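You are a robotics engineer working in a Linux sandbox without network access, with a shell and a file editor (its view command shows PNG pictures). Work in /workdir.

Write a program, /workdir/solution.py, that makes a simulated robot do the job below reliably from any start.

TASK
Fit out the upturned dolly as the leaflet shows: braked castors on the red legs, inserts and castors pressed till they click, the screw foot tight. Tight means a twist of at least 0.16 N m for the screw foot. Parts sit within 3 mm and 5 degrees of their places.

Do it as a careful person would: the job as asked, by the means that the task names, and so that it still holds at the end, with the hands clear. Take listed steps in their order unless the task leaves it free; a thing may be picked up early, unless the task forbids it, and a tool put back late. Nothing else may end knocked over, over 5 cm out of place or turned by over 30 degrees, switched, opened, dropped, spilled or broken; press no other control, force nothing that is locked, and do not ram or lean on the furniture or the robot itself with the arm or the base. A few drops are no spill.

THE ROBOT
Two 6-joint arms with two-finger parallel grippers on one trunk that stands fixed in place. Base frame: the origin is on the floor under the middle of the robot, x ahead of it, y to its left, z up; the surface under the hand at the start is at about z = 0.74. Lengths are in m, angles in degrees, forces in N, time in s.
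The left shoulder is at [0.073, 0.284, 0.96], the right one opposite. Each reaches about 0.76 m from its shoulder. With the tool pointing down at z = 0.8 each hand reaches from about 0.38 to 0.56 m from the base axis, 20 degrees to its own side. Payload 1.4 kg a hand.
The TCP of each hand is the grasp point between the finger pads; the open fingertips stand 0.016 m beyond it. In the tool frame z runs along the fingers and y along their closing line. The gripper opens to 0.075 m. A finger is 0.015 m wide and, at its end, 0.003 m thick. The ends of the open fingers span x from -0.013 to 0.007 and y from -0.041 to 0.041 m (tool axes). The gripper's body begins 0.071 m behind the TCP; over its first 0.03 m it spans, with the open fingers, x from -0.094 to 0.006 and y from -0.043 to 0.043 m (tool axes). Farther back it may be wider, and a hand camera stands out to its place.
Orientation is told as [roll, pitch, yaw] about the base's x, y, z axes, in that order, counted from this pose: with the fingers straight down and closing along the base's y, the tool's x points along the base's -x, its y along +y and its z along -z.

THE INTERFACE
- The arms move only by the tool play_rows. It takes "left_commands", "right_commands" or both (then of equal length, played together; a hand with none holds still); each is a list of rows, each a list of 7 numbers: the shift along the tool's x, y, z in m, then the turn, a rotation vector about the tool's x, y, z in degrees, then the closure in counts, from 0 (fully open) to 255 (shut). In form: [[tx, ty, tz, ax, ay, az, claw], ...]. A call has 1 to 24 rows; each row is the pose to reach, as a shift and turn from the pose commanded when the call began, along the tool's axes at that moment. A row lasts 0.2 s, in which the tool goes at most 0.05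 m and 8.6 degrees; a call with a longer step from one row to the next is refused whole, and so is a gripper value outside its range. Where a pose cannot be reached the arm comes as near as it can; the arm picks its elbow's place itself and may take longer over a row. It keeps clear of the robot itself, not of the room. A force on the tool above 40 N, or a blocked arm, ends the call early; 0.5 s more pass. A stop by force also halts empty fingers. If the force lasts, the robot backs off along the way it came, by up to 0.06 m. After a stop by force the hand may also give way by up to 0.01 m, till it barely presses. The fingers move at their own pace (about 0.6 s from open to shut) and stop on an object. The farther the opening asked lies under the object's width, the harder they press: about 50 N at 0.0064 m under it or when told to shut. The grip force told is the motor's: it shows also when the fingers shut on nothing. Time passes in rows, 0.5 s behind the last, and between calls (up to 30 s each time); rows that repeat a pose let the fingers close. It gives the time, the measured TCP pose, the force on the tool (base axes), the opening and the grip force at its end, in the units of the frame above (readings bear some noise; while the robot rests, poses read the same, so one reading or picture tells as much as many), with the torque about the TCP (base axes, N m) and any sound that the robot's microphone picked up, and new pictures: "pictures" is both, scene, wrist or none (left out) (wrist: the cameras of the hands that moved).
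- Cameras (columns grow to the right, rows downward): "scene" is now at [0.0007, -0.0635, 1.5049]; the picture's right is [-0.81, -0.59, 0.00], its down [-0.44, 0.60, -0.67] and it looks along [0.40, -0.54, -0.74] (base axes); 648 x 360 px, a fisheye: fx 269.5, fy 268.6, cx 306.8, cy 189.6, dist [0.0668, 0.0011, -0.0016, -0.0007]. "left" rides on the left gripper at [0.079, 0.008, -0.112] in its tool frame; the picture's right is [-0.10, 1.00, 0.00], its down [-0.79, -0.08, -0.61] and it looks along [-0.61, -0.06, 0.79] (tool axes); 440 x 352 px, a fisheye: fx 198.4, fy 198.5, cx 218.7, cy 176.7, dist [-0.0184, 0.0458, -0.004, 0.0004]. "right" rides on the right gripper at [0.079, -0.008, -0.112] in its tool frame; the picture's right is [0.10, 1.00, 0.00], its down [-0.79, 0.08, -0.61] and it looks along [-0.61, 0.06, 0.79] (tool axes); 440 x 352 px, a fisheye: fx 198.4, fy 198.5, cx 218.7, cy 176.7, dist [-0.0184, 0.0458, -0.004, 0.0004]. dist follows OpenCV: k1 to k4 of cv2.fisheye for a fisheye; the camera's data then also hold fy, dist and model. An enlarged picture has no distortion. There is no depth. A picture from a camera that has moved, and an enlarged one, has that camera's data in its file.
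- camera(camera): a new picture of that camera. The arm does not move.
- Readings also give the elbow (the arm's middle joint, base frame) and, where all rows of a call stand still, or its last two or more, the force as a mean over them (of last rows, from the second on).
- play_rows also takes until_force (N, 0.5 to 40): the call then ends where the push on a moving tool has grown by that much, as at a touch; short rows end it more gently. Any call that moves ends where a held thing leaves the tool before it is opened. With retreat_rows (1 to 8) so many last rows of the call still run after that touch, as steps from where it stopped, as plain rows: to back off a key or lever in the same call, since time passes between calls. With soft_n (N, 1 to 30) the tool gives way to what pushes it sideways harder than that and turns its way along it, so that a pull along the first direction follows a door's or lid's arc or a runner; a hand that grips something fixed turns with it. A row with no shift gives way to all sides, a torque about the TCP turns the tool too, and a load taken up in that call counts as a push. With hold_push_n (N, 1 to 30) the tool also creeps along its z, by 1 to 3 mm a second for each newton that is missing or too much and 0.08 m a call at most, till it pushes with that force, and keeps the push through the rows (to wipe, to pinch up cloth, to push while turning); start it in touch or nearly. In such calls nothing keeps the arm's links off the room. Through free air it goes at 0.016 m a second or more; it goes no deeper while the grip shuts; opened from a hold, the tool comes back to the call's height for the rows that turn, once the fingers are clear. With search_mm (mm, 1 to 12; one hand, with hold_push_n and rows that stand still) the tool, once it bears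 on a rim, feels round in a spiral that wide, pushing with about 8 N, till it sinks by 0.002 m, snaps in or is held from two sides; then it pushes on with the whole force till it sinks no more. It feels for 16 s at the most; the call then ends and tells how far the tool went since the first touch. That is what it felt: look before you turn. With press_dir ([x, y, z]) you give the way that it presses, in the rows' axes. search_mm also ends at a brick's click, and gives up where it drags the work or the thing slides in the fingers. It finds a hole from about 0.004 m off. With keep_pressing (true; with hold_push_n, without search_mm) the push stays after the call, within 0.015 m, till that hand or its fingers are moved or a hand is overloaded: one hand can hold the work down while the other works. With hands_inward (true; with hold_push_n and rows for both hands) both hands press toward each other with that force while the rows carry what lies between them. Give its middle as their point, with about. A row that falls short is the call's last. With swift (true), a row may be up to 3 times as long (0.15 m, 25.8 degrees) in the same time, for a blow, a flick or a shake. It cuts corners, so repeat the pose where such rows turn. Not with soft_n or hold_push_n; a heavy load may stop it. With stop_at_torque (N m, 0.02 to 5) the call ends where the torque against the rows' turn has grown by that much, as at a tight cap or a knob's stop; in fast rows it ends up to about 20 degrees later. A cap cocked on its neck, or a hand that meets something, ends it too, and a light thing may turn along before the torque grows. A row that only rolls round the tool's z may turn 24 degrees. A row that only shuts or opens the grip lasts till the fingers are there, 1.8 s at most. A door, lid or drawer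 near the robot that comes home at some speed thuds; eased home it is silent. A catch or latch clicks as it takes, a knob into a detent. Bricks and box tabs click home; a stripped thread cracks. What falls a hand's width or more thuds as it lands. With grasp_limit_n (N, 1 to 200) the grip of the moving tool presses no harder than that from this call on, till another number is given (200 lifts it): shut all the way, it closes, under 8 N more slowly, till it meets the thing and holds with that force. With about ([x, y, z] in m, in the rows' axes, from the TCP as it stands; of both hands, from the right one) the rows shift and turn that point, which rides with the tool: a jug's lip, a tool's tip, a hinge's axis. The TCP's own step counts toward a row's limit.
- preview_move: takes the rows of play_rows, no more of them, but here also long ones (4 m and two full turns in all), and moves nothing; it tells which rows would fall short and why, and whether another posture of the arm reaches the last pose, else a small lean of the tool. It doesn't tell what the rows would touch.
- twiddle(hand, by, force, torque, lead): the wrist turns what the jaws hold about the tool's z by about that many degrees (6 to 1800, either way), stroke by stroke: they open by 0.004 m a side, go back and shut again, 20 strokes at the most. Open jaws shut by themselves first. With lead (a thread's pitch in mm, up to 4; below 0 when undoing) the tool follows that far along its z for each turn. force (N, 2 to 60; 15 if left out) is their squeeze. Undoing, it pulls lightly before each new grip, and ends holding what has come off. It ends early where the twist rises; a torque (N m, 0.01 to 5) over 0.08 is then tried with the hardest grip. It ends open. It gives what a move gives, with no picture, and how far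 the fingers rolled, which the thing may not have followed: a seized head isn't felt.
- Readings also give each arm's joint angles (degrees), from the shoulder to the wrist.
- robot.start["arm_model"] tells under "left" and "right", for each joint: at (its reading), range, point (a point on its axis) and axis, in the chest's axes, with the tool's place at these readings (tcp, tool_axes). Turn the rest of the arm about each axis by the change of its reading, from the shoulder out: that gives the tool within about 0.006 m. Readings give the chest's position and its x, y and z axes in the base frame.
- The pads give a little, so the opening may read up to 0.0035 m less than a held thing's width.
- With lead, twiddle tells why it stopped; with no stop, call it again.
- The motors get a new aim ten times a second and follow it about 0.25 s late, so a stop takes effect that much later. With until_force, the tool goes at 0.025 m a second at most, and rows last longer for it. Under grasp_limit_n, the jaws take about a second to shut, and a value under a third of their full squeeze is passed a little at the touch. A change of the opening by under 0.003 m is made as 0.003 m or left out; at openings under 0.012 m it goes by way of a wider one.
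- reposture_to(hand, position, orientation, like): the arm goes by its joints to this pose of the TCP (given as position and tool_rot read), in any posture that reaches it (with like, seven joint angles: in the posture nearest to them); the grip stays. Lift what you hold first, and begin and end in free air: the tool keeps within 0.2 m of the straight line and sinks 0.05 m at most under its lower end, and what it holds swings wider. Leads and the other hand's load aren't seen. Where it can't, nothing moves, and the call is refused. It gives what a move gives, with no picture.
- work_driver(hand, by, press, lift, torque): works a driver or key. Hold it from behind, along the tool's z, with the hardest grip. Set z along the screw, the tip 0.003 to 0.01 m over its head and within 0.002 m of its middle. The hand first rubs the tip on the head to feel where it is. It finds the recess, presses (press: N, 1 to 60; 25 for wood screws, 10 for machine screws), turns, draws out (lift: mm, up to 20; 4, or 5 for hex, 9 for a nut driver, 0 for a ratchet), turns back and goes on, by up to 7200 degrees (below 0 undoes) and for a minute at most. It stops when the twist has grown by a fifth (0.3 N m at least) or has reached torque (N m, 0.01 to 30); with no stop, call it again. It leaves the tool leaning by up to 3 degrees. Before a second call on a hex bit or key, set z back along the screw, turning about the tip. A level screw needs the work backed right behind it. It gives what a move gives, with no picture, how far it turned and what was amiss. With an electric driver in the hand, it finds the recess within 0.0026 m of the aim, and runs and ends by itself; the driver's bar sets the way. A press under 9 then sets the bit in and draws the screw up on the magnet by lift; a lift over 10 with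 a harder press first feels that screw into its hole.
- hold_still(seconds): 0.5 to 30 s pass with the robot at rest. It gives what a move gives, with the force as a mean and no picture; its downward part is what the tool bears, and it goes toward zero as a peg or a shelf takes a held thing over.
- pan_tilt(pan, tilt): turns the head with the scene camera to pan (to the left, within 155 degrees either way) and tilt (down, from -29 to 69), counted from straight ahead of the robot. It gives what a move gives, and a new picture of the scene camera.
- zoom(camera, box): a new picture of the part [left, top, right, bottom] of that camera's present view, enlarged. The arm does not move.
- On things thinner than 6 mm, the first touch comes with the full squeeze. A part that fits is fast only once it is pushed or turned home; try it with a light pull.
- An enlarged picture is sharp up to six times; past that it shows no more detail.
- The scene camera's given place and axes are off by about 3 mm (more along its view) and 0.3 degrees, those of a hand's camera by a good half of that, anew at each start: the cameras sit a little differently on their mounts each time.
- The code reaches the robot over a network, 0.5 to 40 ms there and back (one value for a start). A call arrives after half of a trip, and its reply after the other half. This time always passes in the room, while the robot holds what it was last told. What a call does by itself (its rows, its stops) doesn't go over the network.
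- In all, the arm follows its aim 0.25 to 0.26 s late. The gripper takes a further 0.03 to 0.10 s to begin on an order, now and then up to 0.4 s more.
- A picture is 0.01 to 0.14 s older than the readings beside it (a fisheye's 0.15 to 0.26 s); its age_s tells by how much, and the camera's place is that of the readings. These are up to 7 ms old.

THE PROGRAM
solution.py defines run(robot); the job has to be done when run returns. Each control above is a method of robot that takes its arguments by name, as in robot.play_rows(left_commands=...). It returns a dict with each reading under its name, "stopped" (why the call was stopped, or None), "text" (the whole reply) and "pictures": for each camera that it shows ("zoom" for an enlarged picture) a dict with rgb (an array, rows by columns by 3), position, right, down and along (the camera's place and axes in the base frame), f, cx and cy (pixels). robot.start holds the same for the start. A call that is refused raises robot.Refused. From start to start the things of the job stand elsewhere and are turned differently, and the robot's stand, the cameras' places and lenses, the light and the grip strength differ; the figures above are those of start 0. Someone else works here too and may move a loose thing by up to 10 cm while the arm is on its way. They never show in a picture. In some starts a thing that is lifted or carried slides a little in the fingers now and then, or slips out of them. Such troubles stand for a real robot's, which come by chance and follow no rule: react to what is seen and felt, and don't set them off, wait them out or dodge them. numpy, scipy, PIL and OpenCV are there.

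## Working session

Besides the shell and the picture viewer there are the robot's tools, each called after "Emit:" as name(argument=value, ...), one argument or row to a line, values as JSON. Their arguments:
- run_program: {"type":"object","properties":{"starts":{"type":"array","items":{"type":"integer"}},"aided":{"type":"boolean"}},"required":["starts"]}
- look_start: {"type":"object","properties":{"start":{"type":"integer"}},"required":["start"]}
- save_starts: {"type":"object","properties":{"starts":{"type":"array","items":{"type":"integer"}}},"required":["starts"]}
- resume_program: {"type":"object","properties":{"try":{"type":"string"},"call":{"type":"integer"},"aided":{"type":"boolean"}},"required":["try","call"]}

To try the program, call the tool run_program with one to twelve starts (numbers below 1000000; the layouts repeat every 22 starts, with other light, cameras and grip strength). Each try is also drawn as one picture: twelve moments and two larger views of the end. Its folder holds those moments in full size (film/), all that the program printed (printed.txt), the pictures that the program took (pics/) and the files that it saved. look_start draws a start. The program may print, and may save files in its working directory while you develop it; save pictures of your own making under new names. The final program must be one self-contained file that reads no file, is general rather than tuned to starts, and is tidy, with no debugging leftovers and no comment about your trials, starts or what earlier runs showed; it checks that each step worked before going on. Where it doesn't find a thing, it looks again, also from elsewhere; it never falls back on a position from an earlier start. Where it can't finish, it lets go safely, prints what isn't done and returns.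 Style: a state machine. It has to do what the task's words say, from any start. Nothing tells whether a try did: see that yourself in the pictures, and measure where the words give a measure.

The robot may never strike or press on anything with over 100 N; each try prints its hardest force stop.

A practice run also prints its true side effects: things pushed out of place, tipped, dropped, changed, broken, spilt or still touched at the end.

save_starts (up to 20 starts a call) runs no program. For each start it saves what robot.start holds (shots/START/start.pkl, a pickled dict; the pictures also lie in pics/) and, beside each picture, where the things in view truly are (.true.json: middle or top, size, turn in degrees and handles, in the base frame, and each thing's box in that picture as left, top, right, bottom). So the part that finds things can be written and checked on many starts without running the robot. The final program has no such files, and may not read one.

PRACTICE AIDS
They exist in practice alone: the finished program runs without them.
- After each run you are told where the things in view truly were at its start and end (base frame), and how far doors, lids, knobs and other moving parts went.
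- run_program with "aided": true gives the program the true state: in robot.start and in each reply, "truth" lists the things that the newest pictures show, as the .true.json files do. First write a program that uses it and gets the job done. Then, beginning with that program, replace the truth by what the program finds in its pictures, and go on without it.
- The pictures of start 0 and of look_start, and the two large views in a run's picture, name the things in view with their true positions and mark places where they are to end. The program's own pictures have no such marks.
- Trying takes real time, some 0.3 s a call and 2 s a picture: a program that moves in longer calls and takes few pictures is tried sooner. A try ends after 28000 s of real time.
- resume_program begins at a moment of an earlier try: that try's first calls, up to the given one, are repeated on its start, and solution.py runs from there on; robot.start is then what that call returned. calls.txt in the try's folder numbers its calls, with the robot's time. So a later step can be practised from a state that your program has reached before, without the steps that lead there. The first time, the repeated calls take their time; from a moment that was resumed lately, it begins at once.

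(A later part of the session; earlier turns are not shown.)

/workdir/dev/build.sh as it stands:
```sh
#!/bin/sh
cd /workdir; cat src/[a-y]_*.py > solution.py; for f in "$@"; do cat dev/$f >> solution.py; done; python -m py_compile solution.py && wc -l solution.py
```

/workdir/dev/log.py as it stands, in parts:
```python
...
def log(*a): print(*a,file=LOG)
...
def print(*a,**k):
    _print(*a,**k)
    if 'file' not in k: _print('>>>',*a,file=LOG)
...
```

Emit:
run_program(
  starts=[0,2,3,5,7,8,10,11,13,15,17,18],
)

```text
start 0: the program ran to its end; ended at 3278 s after 331 calls; force stops 0; side effects: none; picture: runs/046_start0/film.png
truly, at the start (base frame, m): end buffer middle [0.256, -0.701, 0.752], turned -86.0 degrees; bumper ring middle [0.228, 0.021, 0.748], turned -99.0 degrees; end buffer middle [0.259, -0.757, 0.752], turned 106.0 degrees; bumper ring middle [0.333, 0.031, 0.748], turned -79.0 degrees; end buffer middle [0.373, -0.75, 0.752], turned -70.0 degrees; bumper ring middle [0.416, -0.018, 0.748], turned -94.0 degrees; end buffer middle [0.495, -0.718, 0.752], turned 65.0 degrees; bumper ring middle [0.557, 0.009, 0.748], turned -68.0 degrees; leg insert middle [0.306, -0.698, 0.756], turned -91.0 degrees; plain castor middle [0.24, -0.119, 0.792], turned -97.0 degrees; leg insert middle [0.223, -0.605, 0.756], turned -118.0 degrees; plain castor middle [0.424, -0.143, 0.792], turned -97.0 degrees; leg insert middle [0.359, -0.62, 0.756], turned -74.0 degrees; braked castor middle [0.301, -0.13, 0.792], turned -97.0 degrees; leg insert middle [0.309, -0.624, 0.756], turned -70.0 degrees; braked castor middle [0.486, -0.154, 0.792], turned -97.0 degrees
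truly, at the end (base frame, m): end buffer middle [0.256, -0.701, 0.752], turned -86.0 degrees; bumper ring middle [0.228, 0.021, 0.748], turned -99.0 degrees; end buffer middle [0.486, -0.336, 0.755], turned -50.0 degrees; bumper ring middle [0.333, 0.031, 0.748], turned -79.0 degrees; end buffer middle [0.373, -0.75, 0.752], turned -70.0 degrees; bumper ring middle [0.416, -0.018, 0.748], turned -94.0 degrees; end buffer middle [0.495, -0.718, 0.752], turned 65.0 degrees; bumper ring middle [0.557, 0.009, 0.748], turned -68.0 degrees; leg insert middle [0.306, -0.698, 0.756], turned -91.0 degrees; plain castor middle [0.24, -0.119, 0.792], turned -97.0 degrees; leg insert middle [0.223, -0.605, 0.756], turned -118.0 degrees; plain castor middle [0.424, -0.143, 0.792], turned -97.0 degrees; leg insert middle [0.359, -0.62, 0.756], turned -74.0 degrees; braked castor middle [0.301, -0.13, 0.792], turned -97.0 degrees; leg insert middle [0.309, -0.624, 0.756], turned -70.0 degrees; braked castor middle [0.486, -0.154, 0.792], turned -97.0 degrees
[('end buffer', [0.51, -0.29], 'FINISH')]

start 2: the program ran to its end; ended at 1219 s after 127 calls; force stops 0; side effects: none; picture: runs/046_start2/film.png
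truly, at the start (base frame, m): end buffer middle [0.249, -0.729, 0.752], turned -96.0 degrees; bumper ring middle [0.235, 0.015, 0.748], turned -83.0 degrees; end buffer middle [0.313, -0.713, 0.752], turned 75.0 degrees; bumper ring middle [0.324, 0.003, 0.748], turned -114.0 degrees; end buffer middle [0.375, -0.769, 0.752], turned -115.0 degrees; bumper ring middle [0.424, -0.021, 0.748], turned -90.0 degrees; end buffer middle [0.545, -0.721, 0.752], turned 54.0 degrees; bumper ring middle [0.56, -0.035, 0.748], turned -94.0 degrees; leg insert middle [0.378, -0.704, 0.756], turned -80.0 degrees; plain castor middle [0.258, -0.165, 0.792], turned -83.0 degrees; leg insert middle [0.293, -0.655, 0.756], turned -108.0 degrees; plain castor middle [0.443, -0.142, 0.792], turned -83.0 degrees; leg insert middle [0.381, -0.608, 0.756], turned -67.0 degrees; braked castor middle [0.32, -0.161, 0.792], turned -83.0 degrees; leg insert middle [0.446, -0.669, 0.756], turned -81.0 degrees; braked castor middle [0.505, -0.137, 0.792], turned -83.0 degrees
truly, at the end (base frame, m): end buffer middle [0.249, -0.729, 0.752], turned -96.0 degrees; bumper ring middle [0.235, 0.015, 0.748], turned -83.0 degrees; end buffer middle [0.611, -0.257, 0.758], turned -178.0 degrees; bumper ring middle [0.324, 0.003, 0.748], turned -114.0 degrees; end buffer middle [0.375, -0.769, 0.752], turned -115.0 degrees; bumper ring middle [0.424, -0.021, 0.748], turned -90.0 degrees; end buffer middle [0.545, -0.721, 0.752], turned 54.0 degrees; bumper ring middle [0.56, -0.035, 0.748], turned -94.0 degrees; leg insert middle [0.378, -0.704, 0.756], turned -80.0 degrees; plain castor middle [0.258, -0.165, 0.792], turned -83.0 degrees; leg insert middle [0.293, -0.655, 0.756], turned -108.0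 degrees; plain castor middle [0.443, -0.142, 0.792], turned -83.0 degrees; leg insert middle [0.381, -0.608, 0.756], turned -67.0 degrees; braked castor middle [0.32, -0.161, 0.792], turned -83.0 degrees; leg insert middle [0.446, -0.669, 0.756], turned -81.0 degrees; braked castor middle [0.505, -0.137, 0.792], turned -83.0 degrees
[('end buffer', [0.55, -0.08], 'FINISH')]

start 3: the program ran to its end; ended at 475 s after 195 calls; force stops 0; side effects: castor is still touched; picture: runs/046_start3/film.png
truly, at the start (base frame, m): end buffer middle [0.228, -0.708, 0.752], turned -70.0 degrees; bumper ring middle [0.249, 0.014, 0.748], turned -92.0 degrees; end buffer middle [0.343, -0.787, 0.752], turned 73.0 degrees; bumper ring middle [0.333, 0.02, 0.748], turned -81.0 degrees; end buffer middle [0.345, -0.717, 0.752], turned -112.0 degrees; bumper ring middle [0.429, 0.012, 0.748], turned -92.0 degrees; end buffer middle [0.445, -0.73, 0.752], turned 116.0 degrees; bumper ring middle [0.582, -0.11, 0.748], turned -111.0 degrees; leg insert middle [0.291, -0.611, 0.756], turned -120.0 degrees; plain castor middle [0.242, -0.144, 0.792], turned -85.0 degrees; leg insert middle [0.221, -0.634, 0.756], turned -70.0 degrees; plain castor middle [0.427, -0.128, 0.792], turned -85.0 degrees; leg insert middle [0.354, -0.653, 0.756], turned -111.0 degrees; braked castor middle [0.304, -0.142, 0.792], turned -85.0 degrees; leg insert middle [0.483, -0.656, 0.756], turned -80.0 degrees; braked castor middle [0.489, -0.126, 0.792], turned -85.0 degrees
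truly, at the end (base frame, m): end buffer middle [0.344, -0.56, 0.752], turned -119.0 degrees; bumper ring middle [0.249, 0.014, 0.748], turned -92.0 degrees; end buffer middle [0.343, -0.787, 0.752], turned 73.0 degrees; bumper ring middle [0.333, 0.02, 0.748], turned -81.0 degrees; end buffer middle [0.345, -0.717, 0.752], turned -112.0 degrees; bumper ring middle [0.429, 0.012, 0.748], turned -92.0 degrees; end buffer middle [0.445, -0.73, 0.752], turned 116.0 degrees; bumper ring middle [0.582, -0.11, 0.748], turned -111.0 degrees; leg insert middle [0.291, -0.608, 0.756], turned -120.0 degrees; plain castor middle [0.242, -0.144, 0.792], turned -85.0 degrees; leg insert middle [0.221, -0.634, 0.756], turned -70.0 degrees; plain castor middle [0.427, -0.128, 0.792], turned -85.0 degrees; leg insert middle [0.393, -0.212, 0.756], turned 91.0 degrees; braked castor middle [0.304, -0.142, 0.792], turned -85.0 degrees; leg insert middle [0.483, -0.656, 0.756], turned -80.0 degrees; braked castor middle [0.293, -0.517, 0.87], turned -32.0 degrees
[('end buffer', [0.57, -0.52], 'PLUG'), ('leg insert', [0.56, -0.5], 'INSERT'), ('braked castor', [0.55, -0.45], 'INSERT')]

start 5: the program ran to its end; ended at 618 s after 229 calls; force stops 0; side effects: castor is still touched; picture: runs/046_start5/film.png
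truly, at the start (base frame, m): end buffer middle [0.256, -0.72, 0.752], turned -103.0 degrees; bumper ring middle [0.24, -0.007, 0.748], turned -119.0 degrees; end buffer middle [0.314, -0.75, 0.752], turned 94.0 degrees; bumper ring middle [0.343, -0.022, 0.748], turned -95.0 degrees; end buffer middle [0.361, -0.702, 0.752], turned -104.0 degrees; bumper ring middle [0.428, -0.052, 0.748], turned -88.0 degrees; end buffer middle [0.423, -0.715, 0.752], turned 70.0 degrees; bumper ring middle [0.581, -0.067, 0.748], turned -73.0 degrees; leg insert middle [0.246, -0.63, 0.756], turned -71.0 degrees; plain castor middle [0.241, -0.152, 0.792], turned -93.0 degrees; leg insert middle [0.334, -0.608, 0.756], turned -79.0 degrees; plain castor middle [0.427, -0.161, 0.792], turned -93.0 degrees; leg insert middle [0.436, -0.604, 0.756], turned -107.0 degrees; braked castor middle [0.303, -0.158, 0.792], turned -93.0 degrees; leg insert middle [0.54, -0.569, 0.756], turned -54.0 degrees; braked castor middle [0.488, -0.167, 0.792], turned -93.0 degrees
truly, at the end (base frame, m): end buffer middle [0.256, -0.72, 0.752], turned -103.0 degrees; bumper ring middle [0.24, -0.007, 0.748], turned -119.0 degrees; end buffer middle [0.371, -0.558, 0.752], turned 150.0 degrees; bumper ring middle [0.343, -0.022, 0.748], turned -95.0 degrees; end buffer middle [0.361, -0.702, 0.752], turned -104.0 degrees; bumper ring middle [0.428, -0.052, 0.748], turned -88.0 degrees; end buffer middle [0.423, -0.715, 0.752], turned 70.0 degrees; bumper ring middle [0.581, -0.067, 0.748], turned -73.0 degrees; leg insert middle [0.395, -0.231, 0.756], turned 0.0 degrees; plain castor middle [0.29, -0.273, 0.871], turned -15.0 degrees; leg insert middle [0.334, -0.608, 0.756], turned -79.0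 degrees; plain castor middle [0.427, -0.161, 0.792], turned -93.0 degrees; leg insert middle [0.436, -0.604, 0.756], turned -107.0 degrees; braked castor middle [0.303, -0.158, 0.792], turned -93.0 degrees; leg insert middle [0.54, -0.569, 0.756], turned -54.0 degrees; braked castor middle [0.488, -0.167, 0.792], turned -93.0 degrees
[('end buffer', [0.53, -0.16], 'PLUG'), ('leg insert', [0.53, -0.2], 'INSERT'), ('plain castor', [0.54, -0.17], 'INSERT')]

start 7: the program ran to its end; ended at 804 s after 262 calls; force stops 0; side effects: castor is still touched; picture: runs/046_start7/film.png
truly, at the start (base frame, m): end buffer middle [0.218, -0.724, 0.752], turned -90.0 degrees; bumper ring middle [0.233, -0.031, 0.748], turned -104.0 degrees; end buffer middle [0.301, -0.732, 0.752], turned 82.0 degrees; bumper ring middle [0.314, 0.003, 0.748], turned -99.0 degrees; end buffer middle [0.48, -0.686, 0.752], turned -124.0 degrees; bumper ring middle [0.402, 0.018, 0.748], turned -85.0 degrees; end buffer middle [0.419, -0.704, 0.752], turned 51.0 degrees; bumper ring middle [0.531, 0.026, 0.748], turned -63.0 degrees; leg insert middle [0.368, -0.597, 0.756], turned -103.0 degrees; plain castor middle [0.34, -0.125, 0.792], turned -88.0 degrees; leg insert middle [0.266, -0.683, 0.756], turned -86.0 degrees; plain castor middle [0.526, -0.118, 0.792], turned -88.0 degrees; leg insert middle [0.274, -0.602, 0.756], turned -72.0 degrees; braked castor middle [0.402, -0.125, 0.792], turned -88.0 degrees; leg insert middle [0.531, -0.667, 0.756], turned -80.0 degrees; braked castor middle [0.588, -0.119, 0.792], turned -88.0 degrees
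truly, at the end (base frame, m): end buffer middle [0.218, -0.724, 0.752], turned -90.0 degrees; bumper ring middle [0.233, -0.031, 0.748], turned -104.0 degrees; bumper ring middle [0.314, 0.003, 0.748], turned -99.0 degrees; end buffer middle [0.48, -0.686, 0.752], turned -124.0 degrees; bumper ring middle [0.402, 0.018, 0.748], turned -85.0 degrees; end buffer middle [0.419, -0.704, 0.752], turned 51.0 degrees; bumper ring middle [0.531, 0.026, 0.748], turned -63.0 degrees; leg insert middle [0.218, -0.559, 0.756], turned -90.0 degrees; plain castor middle [0.34, -0.125, 0.792], turned -88.0 degrees; leg insert middle [0.266, -0.683, 0.756], turned -86.0 degrees; plain castor middle [0.526, -0.118, 0.792], turned -88.0 degrees; leg insert middle [0.392, -0.193, 0.756], turned -180.0 degrees; braked castor middle [0.28, -0.523, 0.871], turned -76.0 degrees; leg insert middle [0.531, -0.667, 0.756], turned -80.0 degrees; braked castor middle [0.588, -0.119, 0.792], turned -88.0 degrees; screw foot middle [0.463, -0.109, 0.795], turned -178.0 degrees
grasp: the arm was stopped (stopped in row 6 (right hand): the held thing left the tool; the commanded pose is now the measured one)
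[('end buffer', [0.58, -0.36], 'PLUG'), ('leg insert', [0.57, -0.47], 'INSERT'), ('braked castor', [0.58, -0.26], 'INSERT')]

start 8: the program ran to its end; ended at 532 s after 195 calls; force stops 0; side effects: castor is still touched; picture: runs/046_start8/film.png
truly, at the start (base frame, m): end buffer middle [0.241, -0.734, 0.752], turned -64.0 degrees; bumper ring middle [0.243, -0.022, 0.748], turned -100.0 degrees; end buffer middle [0.304, -0.719, 0.752], turned 110.0 degrees; bumper ring middle [0.332, 0.013, 0.748], turned -90.0 degrees; end buffer middle [0.319, -0.774, 0.752], turned -79.0 degrees; bumper ring middle [0.405, 0.027, 0.748], turned -92.0 degrees; end buffer middle [0.41, -0.718, 0.752], turned 90.0 degrees; bumper ring middle [0.513, -0.029, 0.748], turned -100.0 degrees; leg insert middle [0.272, -0.579, 0.756], turned -92.0 degrees; plain castor middle [0.251, -0.13, 0.792], turned -90.0 degrees; leg insert middle [0.313, -0.638, 0.756], turned -84.0 degrees; plain castor middle [0.437, -0.13, 0.792], turned -90.0 degrees; leg insert middle [0.407, -0.611, 0.756], turned -74.0 degrees; braked castor middle [0.313, -0.133, 0.792], turned -90.0 degrees; leg insert middle [0.408, -0.656, 0.756], turned -90.0 degrees; braked castor middle [0.499, -0.134, 0.792], turned -90.0 degrees
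truly, at the end (base frame, m): end buffer middle [0.241, -0.734, 0.752], turned -64.0 degrees; bumper ring middle [0.246, 0.039, 0.748], turned 121.0 degrees; end buffer middle [0.345, -0.561, 0.752], turned -150.0 degrees; bumper ring middle [0.332, 0.013, 0.748], turned -90.0 degrees; end buffer middle [0.319, -0.774, 0.752], turned -79.0 degrees; bumper ring middle [0.405, 0.027, 0.748], turned -92.0 degrees; end buffer middle [0.41, -0.718, 0.752], turned 90.0 degrees; bumper ring middle [0.513, -0.029, 0.748], turned -100.0 degrees; leg insert middle [0.272, -0.579, 0.756], turned -92.0 degrees; plain castor middle [0.27, -0.27, 0.868], turned -179.0 degrees; leg insert middle [0.313, -0.638, 0.756], turned -84.0 degrees; plain castor middle [0.437, -0.131, 0.792], turned -90.0 degrees; leg insert middle [0.407, -0.611, 0.756], turned -74.0 degrees; braked castor middle [0.313, -0.133, 0.792], turned -90.0 degrees; leg insert middle [0.408, -0.656, 0.756], turned -90.0 degrees; braked castor middle [0.499, -0.134, 0.792], turned -90.0 degrees
[('end buffer', [0.54, -0.13], 'PLUG'), ('bumper ring', [0.56, -0.16], 'INSERT'), ('plain castor', [0.53, -0.33], 'INSERT')]

start 10: the program ran to its end; ended at 2130 s after 494 calls; force stops 0; side effects: none; picture: runs/046_start10/film.png
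truly, at the start (base frame, m): end buffer middle [0.215, -0.722, 0.752], turned -72.0 degrees; bumper ring middle [0.228, -0.022, 0.748], turned -108.0 degrees; end buffer middle [0.258, -0.773, 0.752], turned 101.0 degrees; bumper ring middle [0.315, -0.008, 0.748], turned -86.0 degrees; end buffer middle [0.317, -0.724, 0.752], turned -77.0 degrees; bumper ring middle [0.423, 0.005, 0.748], turned -84.0 degrees; end buffer middle [0.527, -0.724, 0.752], turned 59.0 degrees; bumper ring middle [0.608, -0.077, 0.748], turned -120.0 degrees; leg insert middle [0.354, -0.578, 0.756], turned -90.0 degrees; plain castor middle [0.237, -0.13, 0.792], turned -97.0 degrees; leg insert middle [0.216, -0.67, 0.756], turned -128.0 degrees; plain castor middle [0.421, -0.153, 0.792], turned -97.0 degrees; leg insert middle [0.301, -0.655, 0.756], turned -96.0 degrees; braked castor middle [0.298, -0.141, 0.792], turned -97.0 degrees; leg insert middle [0.378, -0.67, 0.756], turned -55.0 degrees; braked castor middle [0.482, -0.164, 0.792], turned -97.0 degrees
truly, at the end (base frame, m): end buffer middle [0.215, -0.722, 0.752], turned -72.0 degrees; bumper ring middle [0.228, -0.022, 0.748], turned -108.0 degrees; end buffer middle [0.225, -0.611, 0.752], turned -180.0 degrees; bumper ring middle [0.315, -0.008, 0.748], turned -86.0 degrees; end buffer middle [0.317, -0.724, 0.752], turned -77.0 degrees; bumper ring middle [0.423, 0.005, 0.748], turned -84.0 degrees; end buffer middle [0.527, -0.724, 0.752], turned 59.0 degrees; bumper ring middle [0.608, -0.077, 0.748], turned -120.0 degrees; leg insert middle [0.354, -0.578, 0.756], turned -90.0 degrees; plain castor middle [0.237, -0.13, 0.792], turned -97.0 degrees; leg insert middle [0.375, -0.062, 0.752], turned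 32.0 degrees; plain castor middle [0.421, -0.153, 0.792], turned -97.0 degrees; leg insert middle [0.301, -0.655, 0.756], turned -96.0 degrees; braked castor middle [0.298, -0.141, 0.792], turned -97.0 degrees; leg insert middle [0.378, -0.67, 0.756], turned -55.0 degrees; braked castor middle [0.482, -0.164, 0.792], turned -97.0 degrees
[('end buffer', [0.54, -0.2], 'PLUG'), ('leg insert', [0.53, -0.13], 'FINISH')]

start 11: the program ran to its end; ended at 811 s after 225 calls; force stops 0; side effects: castor is still touched; picture: runs/046_start11/film.png
truly, at the start (base frame, m): end buffer middle [0.215, -0.707, 0.752], turned -77.0 degrees; bumper ring middle [0.24, -0.07, 0.748], turned -87.0 degrees; end buffer middle [0.27, -0.757, 0.752], turned 115.0 degrees; bumper ring middle [0.321, -0.027, 0.748], turned -113.0 degrees; end buffer middle [0.368, -0.707, 0.752], turned -72.0 degrees; bumper ring middle [0.413, 0.013, 0.748], turned -94.0 degrees; end buffer middle [0.494, -0.719, 0.752], turned 55.0 degrees; bumper ring middle [0.554, -0.03, 0.748], turned -49.0 degrees; leg insert middle [0.217, -0.639, 0.756], turned -100.0 degrees; plain castor middle [0.253, -0.18, 0.792], turned -90.0 degrees; leg insert middle [0.345, -0.611, 0.756], turned -87.0 degrees; plain castor middle [0.439, -0.179, 0.792], turned -90.0 degrees; leg insert middle [0.414, -0.605, 0.756], turned -103.0 degrees; braked castor middle [0.315, -0.183, 0.792], turned -90.0 degrees; leg insert middle [0.499, -0.617, 0.756], turned -57.0 degrees; braked castor middle [0.501, -0.182, 0.792], turned -90.0 degrees
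truly, at the end (base frame, m): end buffer middle [0.215, -0.707, 0.752], turned -77.0 degrees; bumper ring middle [0.24, -0.07, 0.748], turned -87.0 degrees; end buffer middle [0.281, -0.661, 0.752], turned -150.0 degrees; bumper ring middle [0.321, -0.027, 0.748], turned -113.0 degrees; end buffer middle [0.368, -0.707, 0.752], turned -72.0 degrees; bumper ring middle [0.254, 0.035, 0.748], turned -29.0 degrees; end buffer middle [0.494, -0.719, 0.752], turned 55.0 degrees; bumper ring middle [0.554, -0.03, 0.748], turned -49.0 degrees; leg insert middle [0.217, -0.639, 0.756], turned -100.0 degrees; plain castor middle [0.253, -0.18, 0.792], turned -90.0 degrees; leg insert middle [0.345, -0.611, 0.756], turned -87.0 degrees; plain castor middle [0.283, -0.274, 0.872], turned -48.0 degrees; leg insert middle [0.414, -0.605, 0.756], turned -103.0 degrees; braked castor middle [0.315, -0.183, 0.792], turned -90.0 degrees; leg insert middle [0.499, -0.617, 0.756], turned -57.0 degrees; braked castor middle [0.501, -0.182, 0.792], turned -90.0 degrees
grasp: the fingers have missed the plain castor
grasp: the fingers have missed the plain castor
[('end buffer', [0.53, -0.2], 'PLUG'), ('bumper ring', [0.55, -0.11], 'INSERT'), ('plain castor', [0.55, -0.18], 'INSERT')]

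start 13: the program ran to its end; ended at 2496 s after 411 calls; force stops 0; side effects: castor is still touched; picture: runs/046_start13/film.png
truly, at the start (base frame, m): end buffer middle [0.326, -0.6, 0.752], turned -109.0 degrees; bumper ring middle [0.244, -0.003, 0.748], turned -107.0 degrees; end buffer middle [0.25, -0.711, 0.752], turned 104.0 degrees; bumper ring middle [0.342, 0.006, 0.748], turned -89.0 degrees; end buffer middle [0.383, -0.758, 0.752], turned -96.0 degrees; bumper ring middle [0.425, -0.02, 0.748], turned -75.0 degrees; end buffer middle [0.457, -0.747, 0.752], turned 92.0 degrees; bumper ring middle [0.615, -0.1, 0.748], turned -100.0 degrees; leg insert middle [0.334, -0.732, 0.756], turned -70.0 degrees; plain castor middle [0.258, -0.144, 0.792], turned -87.0 degrees; leg insert middle [0.277, -0.603, 0.756], turned -87.0 degrees; plain castor middle [0.444, -0.133, 0.792], turned -87.0 degrees; leg insert middle [0.465, -0.609, 0.756], turned -78.0 degrees; braked castor middle [0.321, -0.144, 0.792], turned -87.0 degrees; leg insert middle [0.417, -0.696, 0.756], turned -65.0 degrees; braked castor middle [0.506, -0.133, 0.792], turned -87.0 degrees
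truly, at the end (base frame, m): end buffer middle [0.326, -0.6, 0.752], turned -109.0 degrees; bumper ring middle [0.244, -0.003, 0.748], turned -107.0 degrees; end buffer middle [0.362, -0.559, 0.752], turned -176.0 degrees; bumper ring middle [0.342, 0.006, 0.748], turned -89.0 degrees; end buffer middle [0.383, -0.758, 0.752], turned -96.0 degrees; bumper ring middle [0.425, -0.02, 0.748], turned -75.0 degrees; end buffer middle [0.457, -0.747, 0.752], turned 92.0 degrees; bumper ring middle [0.615, -0.099, 0.748], turned -100.0 degrees; leg insert middle [0.334, -0.732, 0.756], turned -70.0 degrees; plain castor middle [0.27, -0.27, 0.869], turned -179.0 degrees; leg insert middle [0.393, -0.209, 0.756], turned 90.0 degrees; plain castor middle [0.444, -0.133, 0.792], turned -87.0 degrees; leg insert middle [0.465, -0.609, 0.756], turned -78.0 degrees; braked castor middle [0.321, -0.144, 0.792], turned -87.0 degrees; leg insert middle [0.417, -0.696, 0.756], turned -65.0 degrees; braked castor middle [0.506, -0.133, 0.792], turned -87.0 degrees
[('end buffer', [0.55, -0.11], 'PLUG'), ('leg insert', [0.53, -0.51], 'INSERT'), ('plain castor', [0.58, -0.4], 'INSERT')]

start 15: the program ran to its end; ended at 520 s after 253 calls; force stops 0; side effects: none; picture: runs/046_start15/film.png
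truly, at the start (base frame, m): end buffer middle [0.238, -0.719, 0.752], turned -120.0 degrees; bumper ring middle [0.248, -0.009, 0.748], turned -83.0 degrees; end buffer middle [0.299, -0.737, 0.752], turned 127.0 degrees; bumper ring middle [0.34, 0.026, 0.748], turned -84.0 degrees; end buffer middle [0.488, -0.681, 0.752], turned -90.0 degrees; bumper ring middle [0.42, 0.031, 0.748], turned -89.0 degrees; end buffer middle [0.412, -0.776, 0.752], turned 55.0 degrees; bumper ring middle [0.58, -0.024, 0.748], turned -58.0 degrees; leg insert middle [0.236, -0.671, 0.756], turned -94.0 degrees; plain castor middle [0.232, -0.17, 0.792], turned -77.0 degrees; leg insert middle [0.296, -0.635, 0.756], turned -97.0 degrees; plain castor middle [0.413, -0.13, 0.792], turned -77.0 degrees; leg insert middle [0.433, -0.602, 0.756], turned -81.0 degrees; braked castor middle [0.293, -0.16, 0.792], turned -77.0 degrees; leg insert middle [0.442, -0.669, 0.756], turned -121.0 degrees; braked castor middle [0.474, -0.119, 0.792], turned -77.0 degrees
truly, at the end (base frame, m): end buffer middle [0.238, -0.719, 0.752], turned -120.0 degrees; bumper ring middle [0.248, -0.009, 0.748], turned -83.0 degrees; end buffer middle [0.348, -0.562, 0.755], turned 94.0 degrees; bumper ring middle [0.34, 0.026, 0.748], turned -84.0 degrees; end buffer middle [0.488, -0.681, 0.752], turned -90.0 degrees; bumper ring middle [0.42, 0.031, 0.748], turned -89.0 degrees; end buffer middle [0.412, -0.776, 0.752], turned 55.0 degrees; bumper ring middle [0.58, -0.024, 0.748], turned -58.0 degrees; leg insert middle [0.236, -0.671, 0.756], turned -94.0 degrees; plain castor middle [0.232, -0.17, 0.792], turned -77.0 degrees; leg insert middle [0.296, -0.635, 0.756], turned -97.0 degrees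; plain castor middle [0.413, -0.13, 0.792], turned -77.0 degrees; leg insert middle [0.433, -0.602, 0.756], turned -81.0 degrees; braked castor middle [0.293, -0.16, 0.792], turned -77.0 degrees; leg insert middle [0.442, -0.669, 0.756], turned -121.0 degrees; braked castor middle [0.474, -0.119, 0.792], turned -77.0 degrees
[('end buffer', [0.56, -0.42], 'FINISH')]

start 17: the program ran to its end; ended at 695 s after 227 calls; force stops 0; side effects: none; picture: runs/046_start17/film.png
truly, at the start (base frame, m): end buffer middle [0.243, -0.761, 0.752], turned -63.0 degrees; bumper ring middle [0.243, -0.011, 0.748], turned -94.0 degrees; end buffer middle [0.301, -0.766, 0.752], turned 74.0 degrees; bumper ring middle [0.32, 0.032, 0.748], turned -99.0 degrees; end buffer middle [0.348, -0.732, 0.752], turned -101.0 degrees; bumper ring middle [0.42, -0.006, 0.748], turned -100.0 degrees; end buffer middle [0.463, -0.747, 0.752], turned 67.0 degrees; bumper ring middle [0.514, 0.015, 0.748], turned -116.0 degrees; leg insert middle [0.222, -0.578, 0.756], turned -106.0 degrees; plain castor middle [0.229, -0.119, 0.792], turned -93.0 degrees; leg insert middle [0.296, -0.704, 0.756], turned -94.0 degrees; plain castor middle [0.415, -0.128, 0.792], turned -93.0 degrees; leg insert middle [0.293, -0.587, 0.756], turned -107.0 degrees; braked castor middle [0.291, -0.126, 0.792], turned -93.0 degrees; leg insert middle [0.528, -0.524, 0.756], turned -44.0 degrees; braked castor middle [0.477, -0.134, 0.792], turned -93.0 degrees
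truly, at the end (base frame, m): end buffer middle [0.243, -0.761, 0.752], turned -63.0 degrees; bumper ring middle [0.243, -0.011, 0.748], turned -94.0 degrees; end buffer middle [0.37, -0.558, 0.752], turned 30.0 degrees; bumper ring middle [0.32, 0.032, 0.748], turned -99.0 degrees; end buffer middle [0.348, -0.732, 0.752], turned -101.0 degrees; bumper ring middle [0.42, -0.006, 0.748], turned -100.0 degrees; end buffer middle [0.463, -0.747, 0.752], turned 67.0 degrees; bumper ring middle [0.514, 0.015, 0.748], turned -116.0 degrees; leg insert middle [0.358, -0.043, 0.752], turned -128.0 degrees; plain castor middle [0.229, -0.119, 0.792], turned -93.0 degrees; leg insert middle [0.296, -0.704, 0.756], turned -94.0 degrees; plain castor middle [0.415, -0.128, 0.792], turned -93.0 degrees; leg insert middle [0.293, -0.587, 0.756], turned -107.0 degrees; braked castor middle [0.291, -0.126, 0.792], turned -93.0 degrees; leg insert middle [0.528, -0.524, 0.756], turned -44.0 degrees; braked castor middle [0.477, -0.134, 0.792], turned -93.0 degrees
[('end buffer', [0.56, -0.43], 'PLUG'), ('leg insert', [0.51, -0.07], 'FINISH')]

start 18: the program ran to its end; ended at 1495 s after 369 calls; force stops 0; side effects: none; picture: runs/046_start18/film.png
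truly, at the start (base frame, m): end buffer middle [0.254, -0.741, 0.752], turned -104.0 degrees; bumper ring middle [0.245, 0.0, 0.748], turned -101.0 degrees; end buffer middle [0.304, -0.716, 0.752], turned 74.0 degrees; bumper ring middle [0.342, 0.021, 0.748], turned -89.0 degrees; end buffer middle [0.359, -0.607, 0.752], turned -105.0 degrees; bumper ring middle [0.422, 0.007, 0.748], turned -95.0 degrees; end buffer middle [0.468, -0.738, 0.752], turned 61.0 degrees; bumper ring middle [0.579, -0.132, 0.748], turned -88.0 degrees; leg insert middle [0.212, -0.662, 0.756], turned -87.0 degrees; plain castor middle [0.245, -0.135, 0.792], turned -86.0 degrees; leg insert middle [0.205, -0.528, 0.756], turned -90.0 degrees; plain castor middle [0.43, -0.122, 0.792], turned -86.0 degrees; leg insert middle [0.477, -0.685, 0.756], turned -117.0 degrees; braked castor middle [0.307, -0.134, 0.792], turned -86.0 degrees; leg insert middle [0.411, -0.603, 0.756], turned -66.0 degrees; braked castor middle [0.492, -0.12, 0.792], turned -86.0 degrees
truly, at the end (base frame, m): end buffer middle [0.254, -0.741, 0.752], turned -104.0 degrees; bumper ring middle [0.245, 0.0, 0.748], turned -101.0 degrees; end buffer middle [0.28, -0.663, 0.752], turned -180.0 degrees; bumper ring middle [0.342, 0.021, 0.748], turned -89.0 degrees; end buffer middle [0.359, -0.607, 0.752], turned -105.0 degrees; bumper ring middle [0.536, -0.108, 0.765], turned -93.0 degrees; end buffer middle [0.468, -0.738, 0.752], turned 61.0 degrees; bumper ring middle [0.583, -0.131, 0.748], turned -93.0 degrees; leg insert middle [0.212, -0.662, 0.756], turned -87.0 degrees; plain castor middle [0.245, -0.135, 0.792], turned -86.0 degrees; plain castor middle [0.43, -0.122, 0.792], turned -86.0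 degrees; leg insert middle [0.477, -0.685, 0.756], turned -117.0 degrees; braked castor middle [0.307, -0.134, 0.792], turned -86.0 degrees; leg insert middle [0.411, -0.603, 0.756], turned -66.0 degrees; braked castor middle [0.492, -0.12, 0.792], turned -86.0 degrees; screw foot middle [0.368, -0.116, 0.795], turned -176.0 degrees
[('end buffer', [0.55, -0.12], 'PLUG'), ('bumper ring', [0.55, -0.14], 'FINISH')]
```

```bash
cd /workdir; dev/build.sh; cat > dev/d2.py <<'E'
import sys,re
for st in sys.argv[2:]:
    out=[];on=False;n=0
    for l in open('/workdir/runs/%s_start%s/log.txt'%(sys.argv[1],st)):
        t=None
        if 'DROPPED' in l: on=True; t='\n  DROP '+l.split('DROPPED ')[1][:5]
        elif not on: continue
        elif l.startswith('   parts'): n+=1
        elif 'FOUND' in l: t='F'+l[l.index('['):].strip().replace('0.','.').replace('  ',' ')
        elif l.startswith('LOOK'): t='L>'+l.split('->')[1].replace('corner ','').replace('cost ','c').replace(' lean ','/').strip()
        elif l.startswith('>>>'): t='!'+l[4:30].strip(); on='RESULT' not in l
        elif l.startswith(('LEAVE','SURVEY','DRAG')): t=l.split()[0]
        if t:
            if n: out.append('(s%d)'%n); n=0
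            out.append(t)
    print('start',st,'\n'.join(x[:760] for x in ' '.join(out).split('\n')))
E
python dev/d2.py 046 0 2 10 13 15 17 18; grep -c "^DRAG" runs/046_*/log.txt | tr '\n' ' '
```

```text
2481 solution.py
start 0 
  DROP end b (s10) SURVEY (s7) F[.491, -.28, .755] up [ . -. -1.] REST (s1) L>[ 0.49 -0.23] c98/0 (s10) SURVEY (s10) F[.277, .216, .758] up [.99 .1 .1 ] (s1) L>[ 0.32 -0.03] c98/47 (s6) F[.491, -.28, .755] up [ . -. -1.] REST (s1) L>[ 0.49 -0.23] c148/15 (s10) SURVEY (s10) F[.277, .218, .756] up [.99 .14 .07] (s1) L>[ 0.32 -0.03] c162/47 (s6) F[.488, -.282, .755] up [. . 1.] REST (s1) L>[ 0.49 -0.33] c172/0 (s10) SURVEY (s10) F[.276, .214, .76] up [ .94 -.14 .32] (s1) L>[0.28 0.16] c123/30 (s6) F[.489, -.282, .755] up [. . 1.] REST (s1) L>[ 0.49 -0.33] c216/30 DRAG (s1) F[.486, -.313, .764] up [ .04 -.99 -.11] (s1) L>FISH c134/0 L>[ 0.49 -0.35] c152/15 L>[ 0.48 -0.35] c219/15 L>[ 0.49 -0.36] c172/30 L>[ 0.48 -0.36] c174/30 DRAG (s1) F[.485, -.336, .7
start 2 
  DROP end b F[.602, -.258, .762] up [-.85 .43 -.3 ] (s1) F[.541, -.724, .753] up [-.57 -.82 . ] REST (s1) F[.371, -.773, .752] up [ .43 .9 -. ] REST (s1) F[.244, -.733, .752] up [ .12 .99 -. ] REST (s8) SURVEY (s3) F[.542, -.724, .752] up [-.58 -.81 -. ] REST F[.371, -.773, .752] up [ .44 .9 -. ] REST (s2) F[.244, -.734, .752] up [ .12 .99 -. ] REST (s6) F[.605, -.257, .755] up [-. -. -1.] REST (s1) F[.541, -.725, .753] up [-.58 -.82 . ] REST (s1) F[.537, -.723, .757] up [-.52 -.85 -.03] (s1) F[.371, -.775, .753] up [.42 .91 . ] REST F[.244, -.734, .752] up [ .12 .99 -. ] REST (s1) F[.542, -.723, .752] up [-.59 -.81 .02] (s1) F[.371, -.774, .752] up [ .43 .9 -. ] REST (s1) F[.244, -.734, .752] up [ .12 .99 -. ] REST (s8) SURVEY (s3) !RESULT ('end bu
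start 10 
  DROP end b (s10) SURVEY (s11) SURVEY (s6) F[.53, -.148, .757] up [ .41 .76 -.5 ] (s1) L>FISH c200/15 L>[ 0.37 -0.03] c149/9 L>FISH c131/15 L>FISH c123/15 L>FISH c120/15 L>FISH c139/15 L>FISH c122/15 LEAVE F[.366, -.068, .755] up [-. . -1.] REST (s1) L>FISH c88/0 LEAVE F[.365, -.059, .756] up [ .58 -.38 -.72] (s1) L>FISH c82/0 LEAVE F[.358, -.057, .755] up [ . -. -1.] REST (s1) L>FISH c76/0 LEAVE L>red 1 c28/0 L>red 1 c2/0 !RESULT ('end buffer', [0.5 
  DROP leg i (s10) SURVEY (s8) F[.577, -.149, .752] up [ .04 -.99 .11] REST (s1) L>FISH c139/30 LEAVE L>FISH c103/0 LEAVE L>FISH c76/0 LEAVE L>FISH c76/0 LEAVE L>FISH c76/0 LEAVE L>FISH c76/0 LEAVE L>FISH c76/0 LEAVE L>FISH c76/0 LEAVE L>FISH c76/0 LEAVE L>FISH c76/0 LEAVE L>FISH c76/0 LEAVE L>FISH c76/0 LEAVE L>FISH c76/0 LEAVE !RESULT ('leg insert', [0.5
start 13 
  DROP end b F[.627, -.171, .752] up [-.44 -.9 -. ] REST (s1) L>FISH c151/30 LEAVE L>red 2 c144/40 !RESULT ('end buffer', [0.5 
  DROP leg i (s10) SURVEY (s11) SURVEY (s6) F[.497, -.497, .752] up [-.99 -.01 .11] REST (s1) L>FISH c169/15 (s10) SURVEY (s11) SURVEY (s6) F[.497, -.496, .752] up [-.99 -.01 .11] REST (s1) L>FISH c224/15 (s5) F[.514, -.506, .757] up [ .76 -.08 .64] (s1) L>[ 0.52 -0.46] c-8/0 L>[ 0.51 -0.46] c137/30 (s10) SURVEY (s7) F[.496, -.496, .752] up [-.99 -.01 .11] REST (s1) L>FISH c241/0 LEAVE L>[ 0.22 -0.66] c154/38 L>[ 0.22 -0.66] c167/39 LEAVE L>blue 1 c0/0 !RESULT ('leg insert', [0.5 
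  DROP plain F[.535, -.355, .755] up [ .92 .39 -.02] (s1) L>[ 0.24 -0.65] c325/26 LEAVE L>STAND -90 c234/48 !RESULT ('plain castor', [0
start 15 
  DROP end b F[.485, -.441, .755] up [-. . -1.] REST (s1) L>FISH c90/0 LEAVE L>FISH c84/0 LEAVE L>FISH c84/0 LEAVE L>FISH c84/0 LEAVE L>FISH c84/0 LEAVE L>FISH c84/0 L>FISH c84/0 LEAVE L>FISH c84/0 LEAVE L>FISH c84/0 LEAVE L>FISH c84/0 LEAVE L>FISH c84/0 LEAVE L>FISH c84/0 LEAVE L>FISH c84/0 LEAVE !RESULT ('end buffer', [0.5
start 17 
  DROP end b F[.513, -.436, .752] up [-1.  .05 -. ] REST (s1) L>[ 0.37 -0.56] c49/0 LEAVE L>red 2 c9/0 !RESULT ('end buffer', [0.5 
  DROP leg i F[.476, -.008, .759] up [.59 .56 .58] (s1) L>FISH c103/15 L>[ 0.46 -0.04] c-42/15 L>[ 0.47 -0.01] c132/15 F[.475, -.007, .756] up [ . . -1.] REST (s1) L>FISH c93/15 F[.475, -.004, .755] up [.6 .63 .5 ] (s1) L>[ 0.45 -0.04] c-163/0 L>FISH c174/15 LEAVE F[.347, -.035, .753] up [.3 .85 .42] (s1) L>FISH c88/0 L>FISH c84/0 LEAVE F[.348, -.036, .751] up [.74 .6 .29] (s1) L>FISH c88/0 L>FISH c84/0 LEAVE (s1) F[.345, -.034, .753] up [.82 .46 .35] (s1) L>FISH c101/0 L>FISH c88/0 LEAVE (s2) F[.354, -.037, .752] up [-.78 .62 .11] REST (s1) L>FISH c80/0 (s1) F[.357, -.034, .755] up [-.75 .52 .41] (s1) !RESULT ('leg insert', [0.5
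start 18 
  DROP end b F[.545, -.175, .752] up [-1.  .08 -. ] REST (s1) L>[ 0.34 -0.03] c52/0 LEAVE L>red 1 c5/0 !RESULT ('end buffer', [0.5 
  DROP bumpe (s10) SURVEY (s11) SURVEY (s11) SURVEY (s11) SURVEY (s11) SURVEY (s10) F[.532, -.106, .763] up [.8 .05 .6 ] (s1) L>FISH c255/15 (s10) F[.336, .026, .748] up [-. -. 1.] REST F[.24, .005, .748] up [ . -. 1.] REST (s10) F[.337, .028, .748] up [-. -. 1.] REST F[.24, .007, .748] up [. . 1.] REST (s2) F[.532, -.106, .763] up [.8 .05 .6 ] (s8) L>FISH c310/15 F[.58, -.129, .748] up [ . -. 1.] REST (s10) F[.241, .006, .748] up [ . -. 1.] REST F[.337, .027, .748] up [ . -. 1.] REST (s10) !RESULT ('bumper ring', [0.
runs/046_start0/log.txt:2 runs/046_start10/log.txt:0 runs/046_start11/log.txt:0 runs/046_start13/log.txt:0 runs/046_start15/log.txt:0 runs/046_start17/log.txt:0 runs/046_start18/log.txt:0 runs/046_start2/log.txt:0 runs/046_start3/log.txt:0 runs/046_start5/log.txt:0 runs/046_start7/log.txt:0 runs/046_start8/log.txt:0 
```

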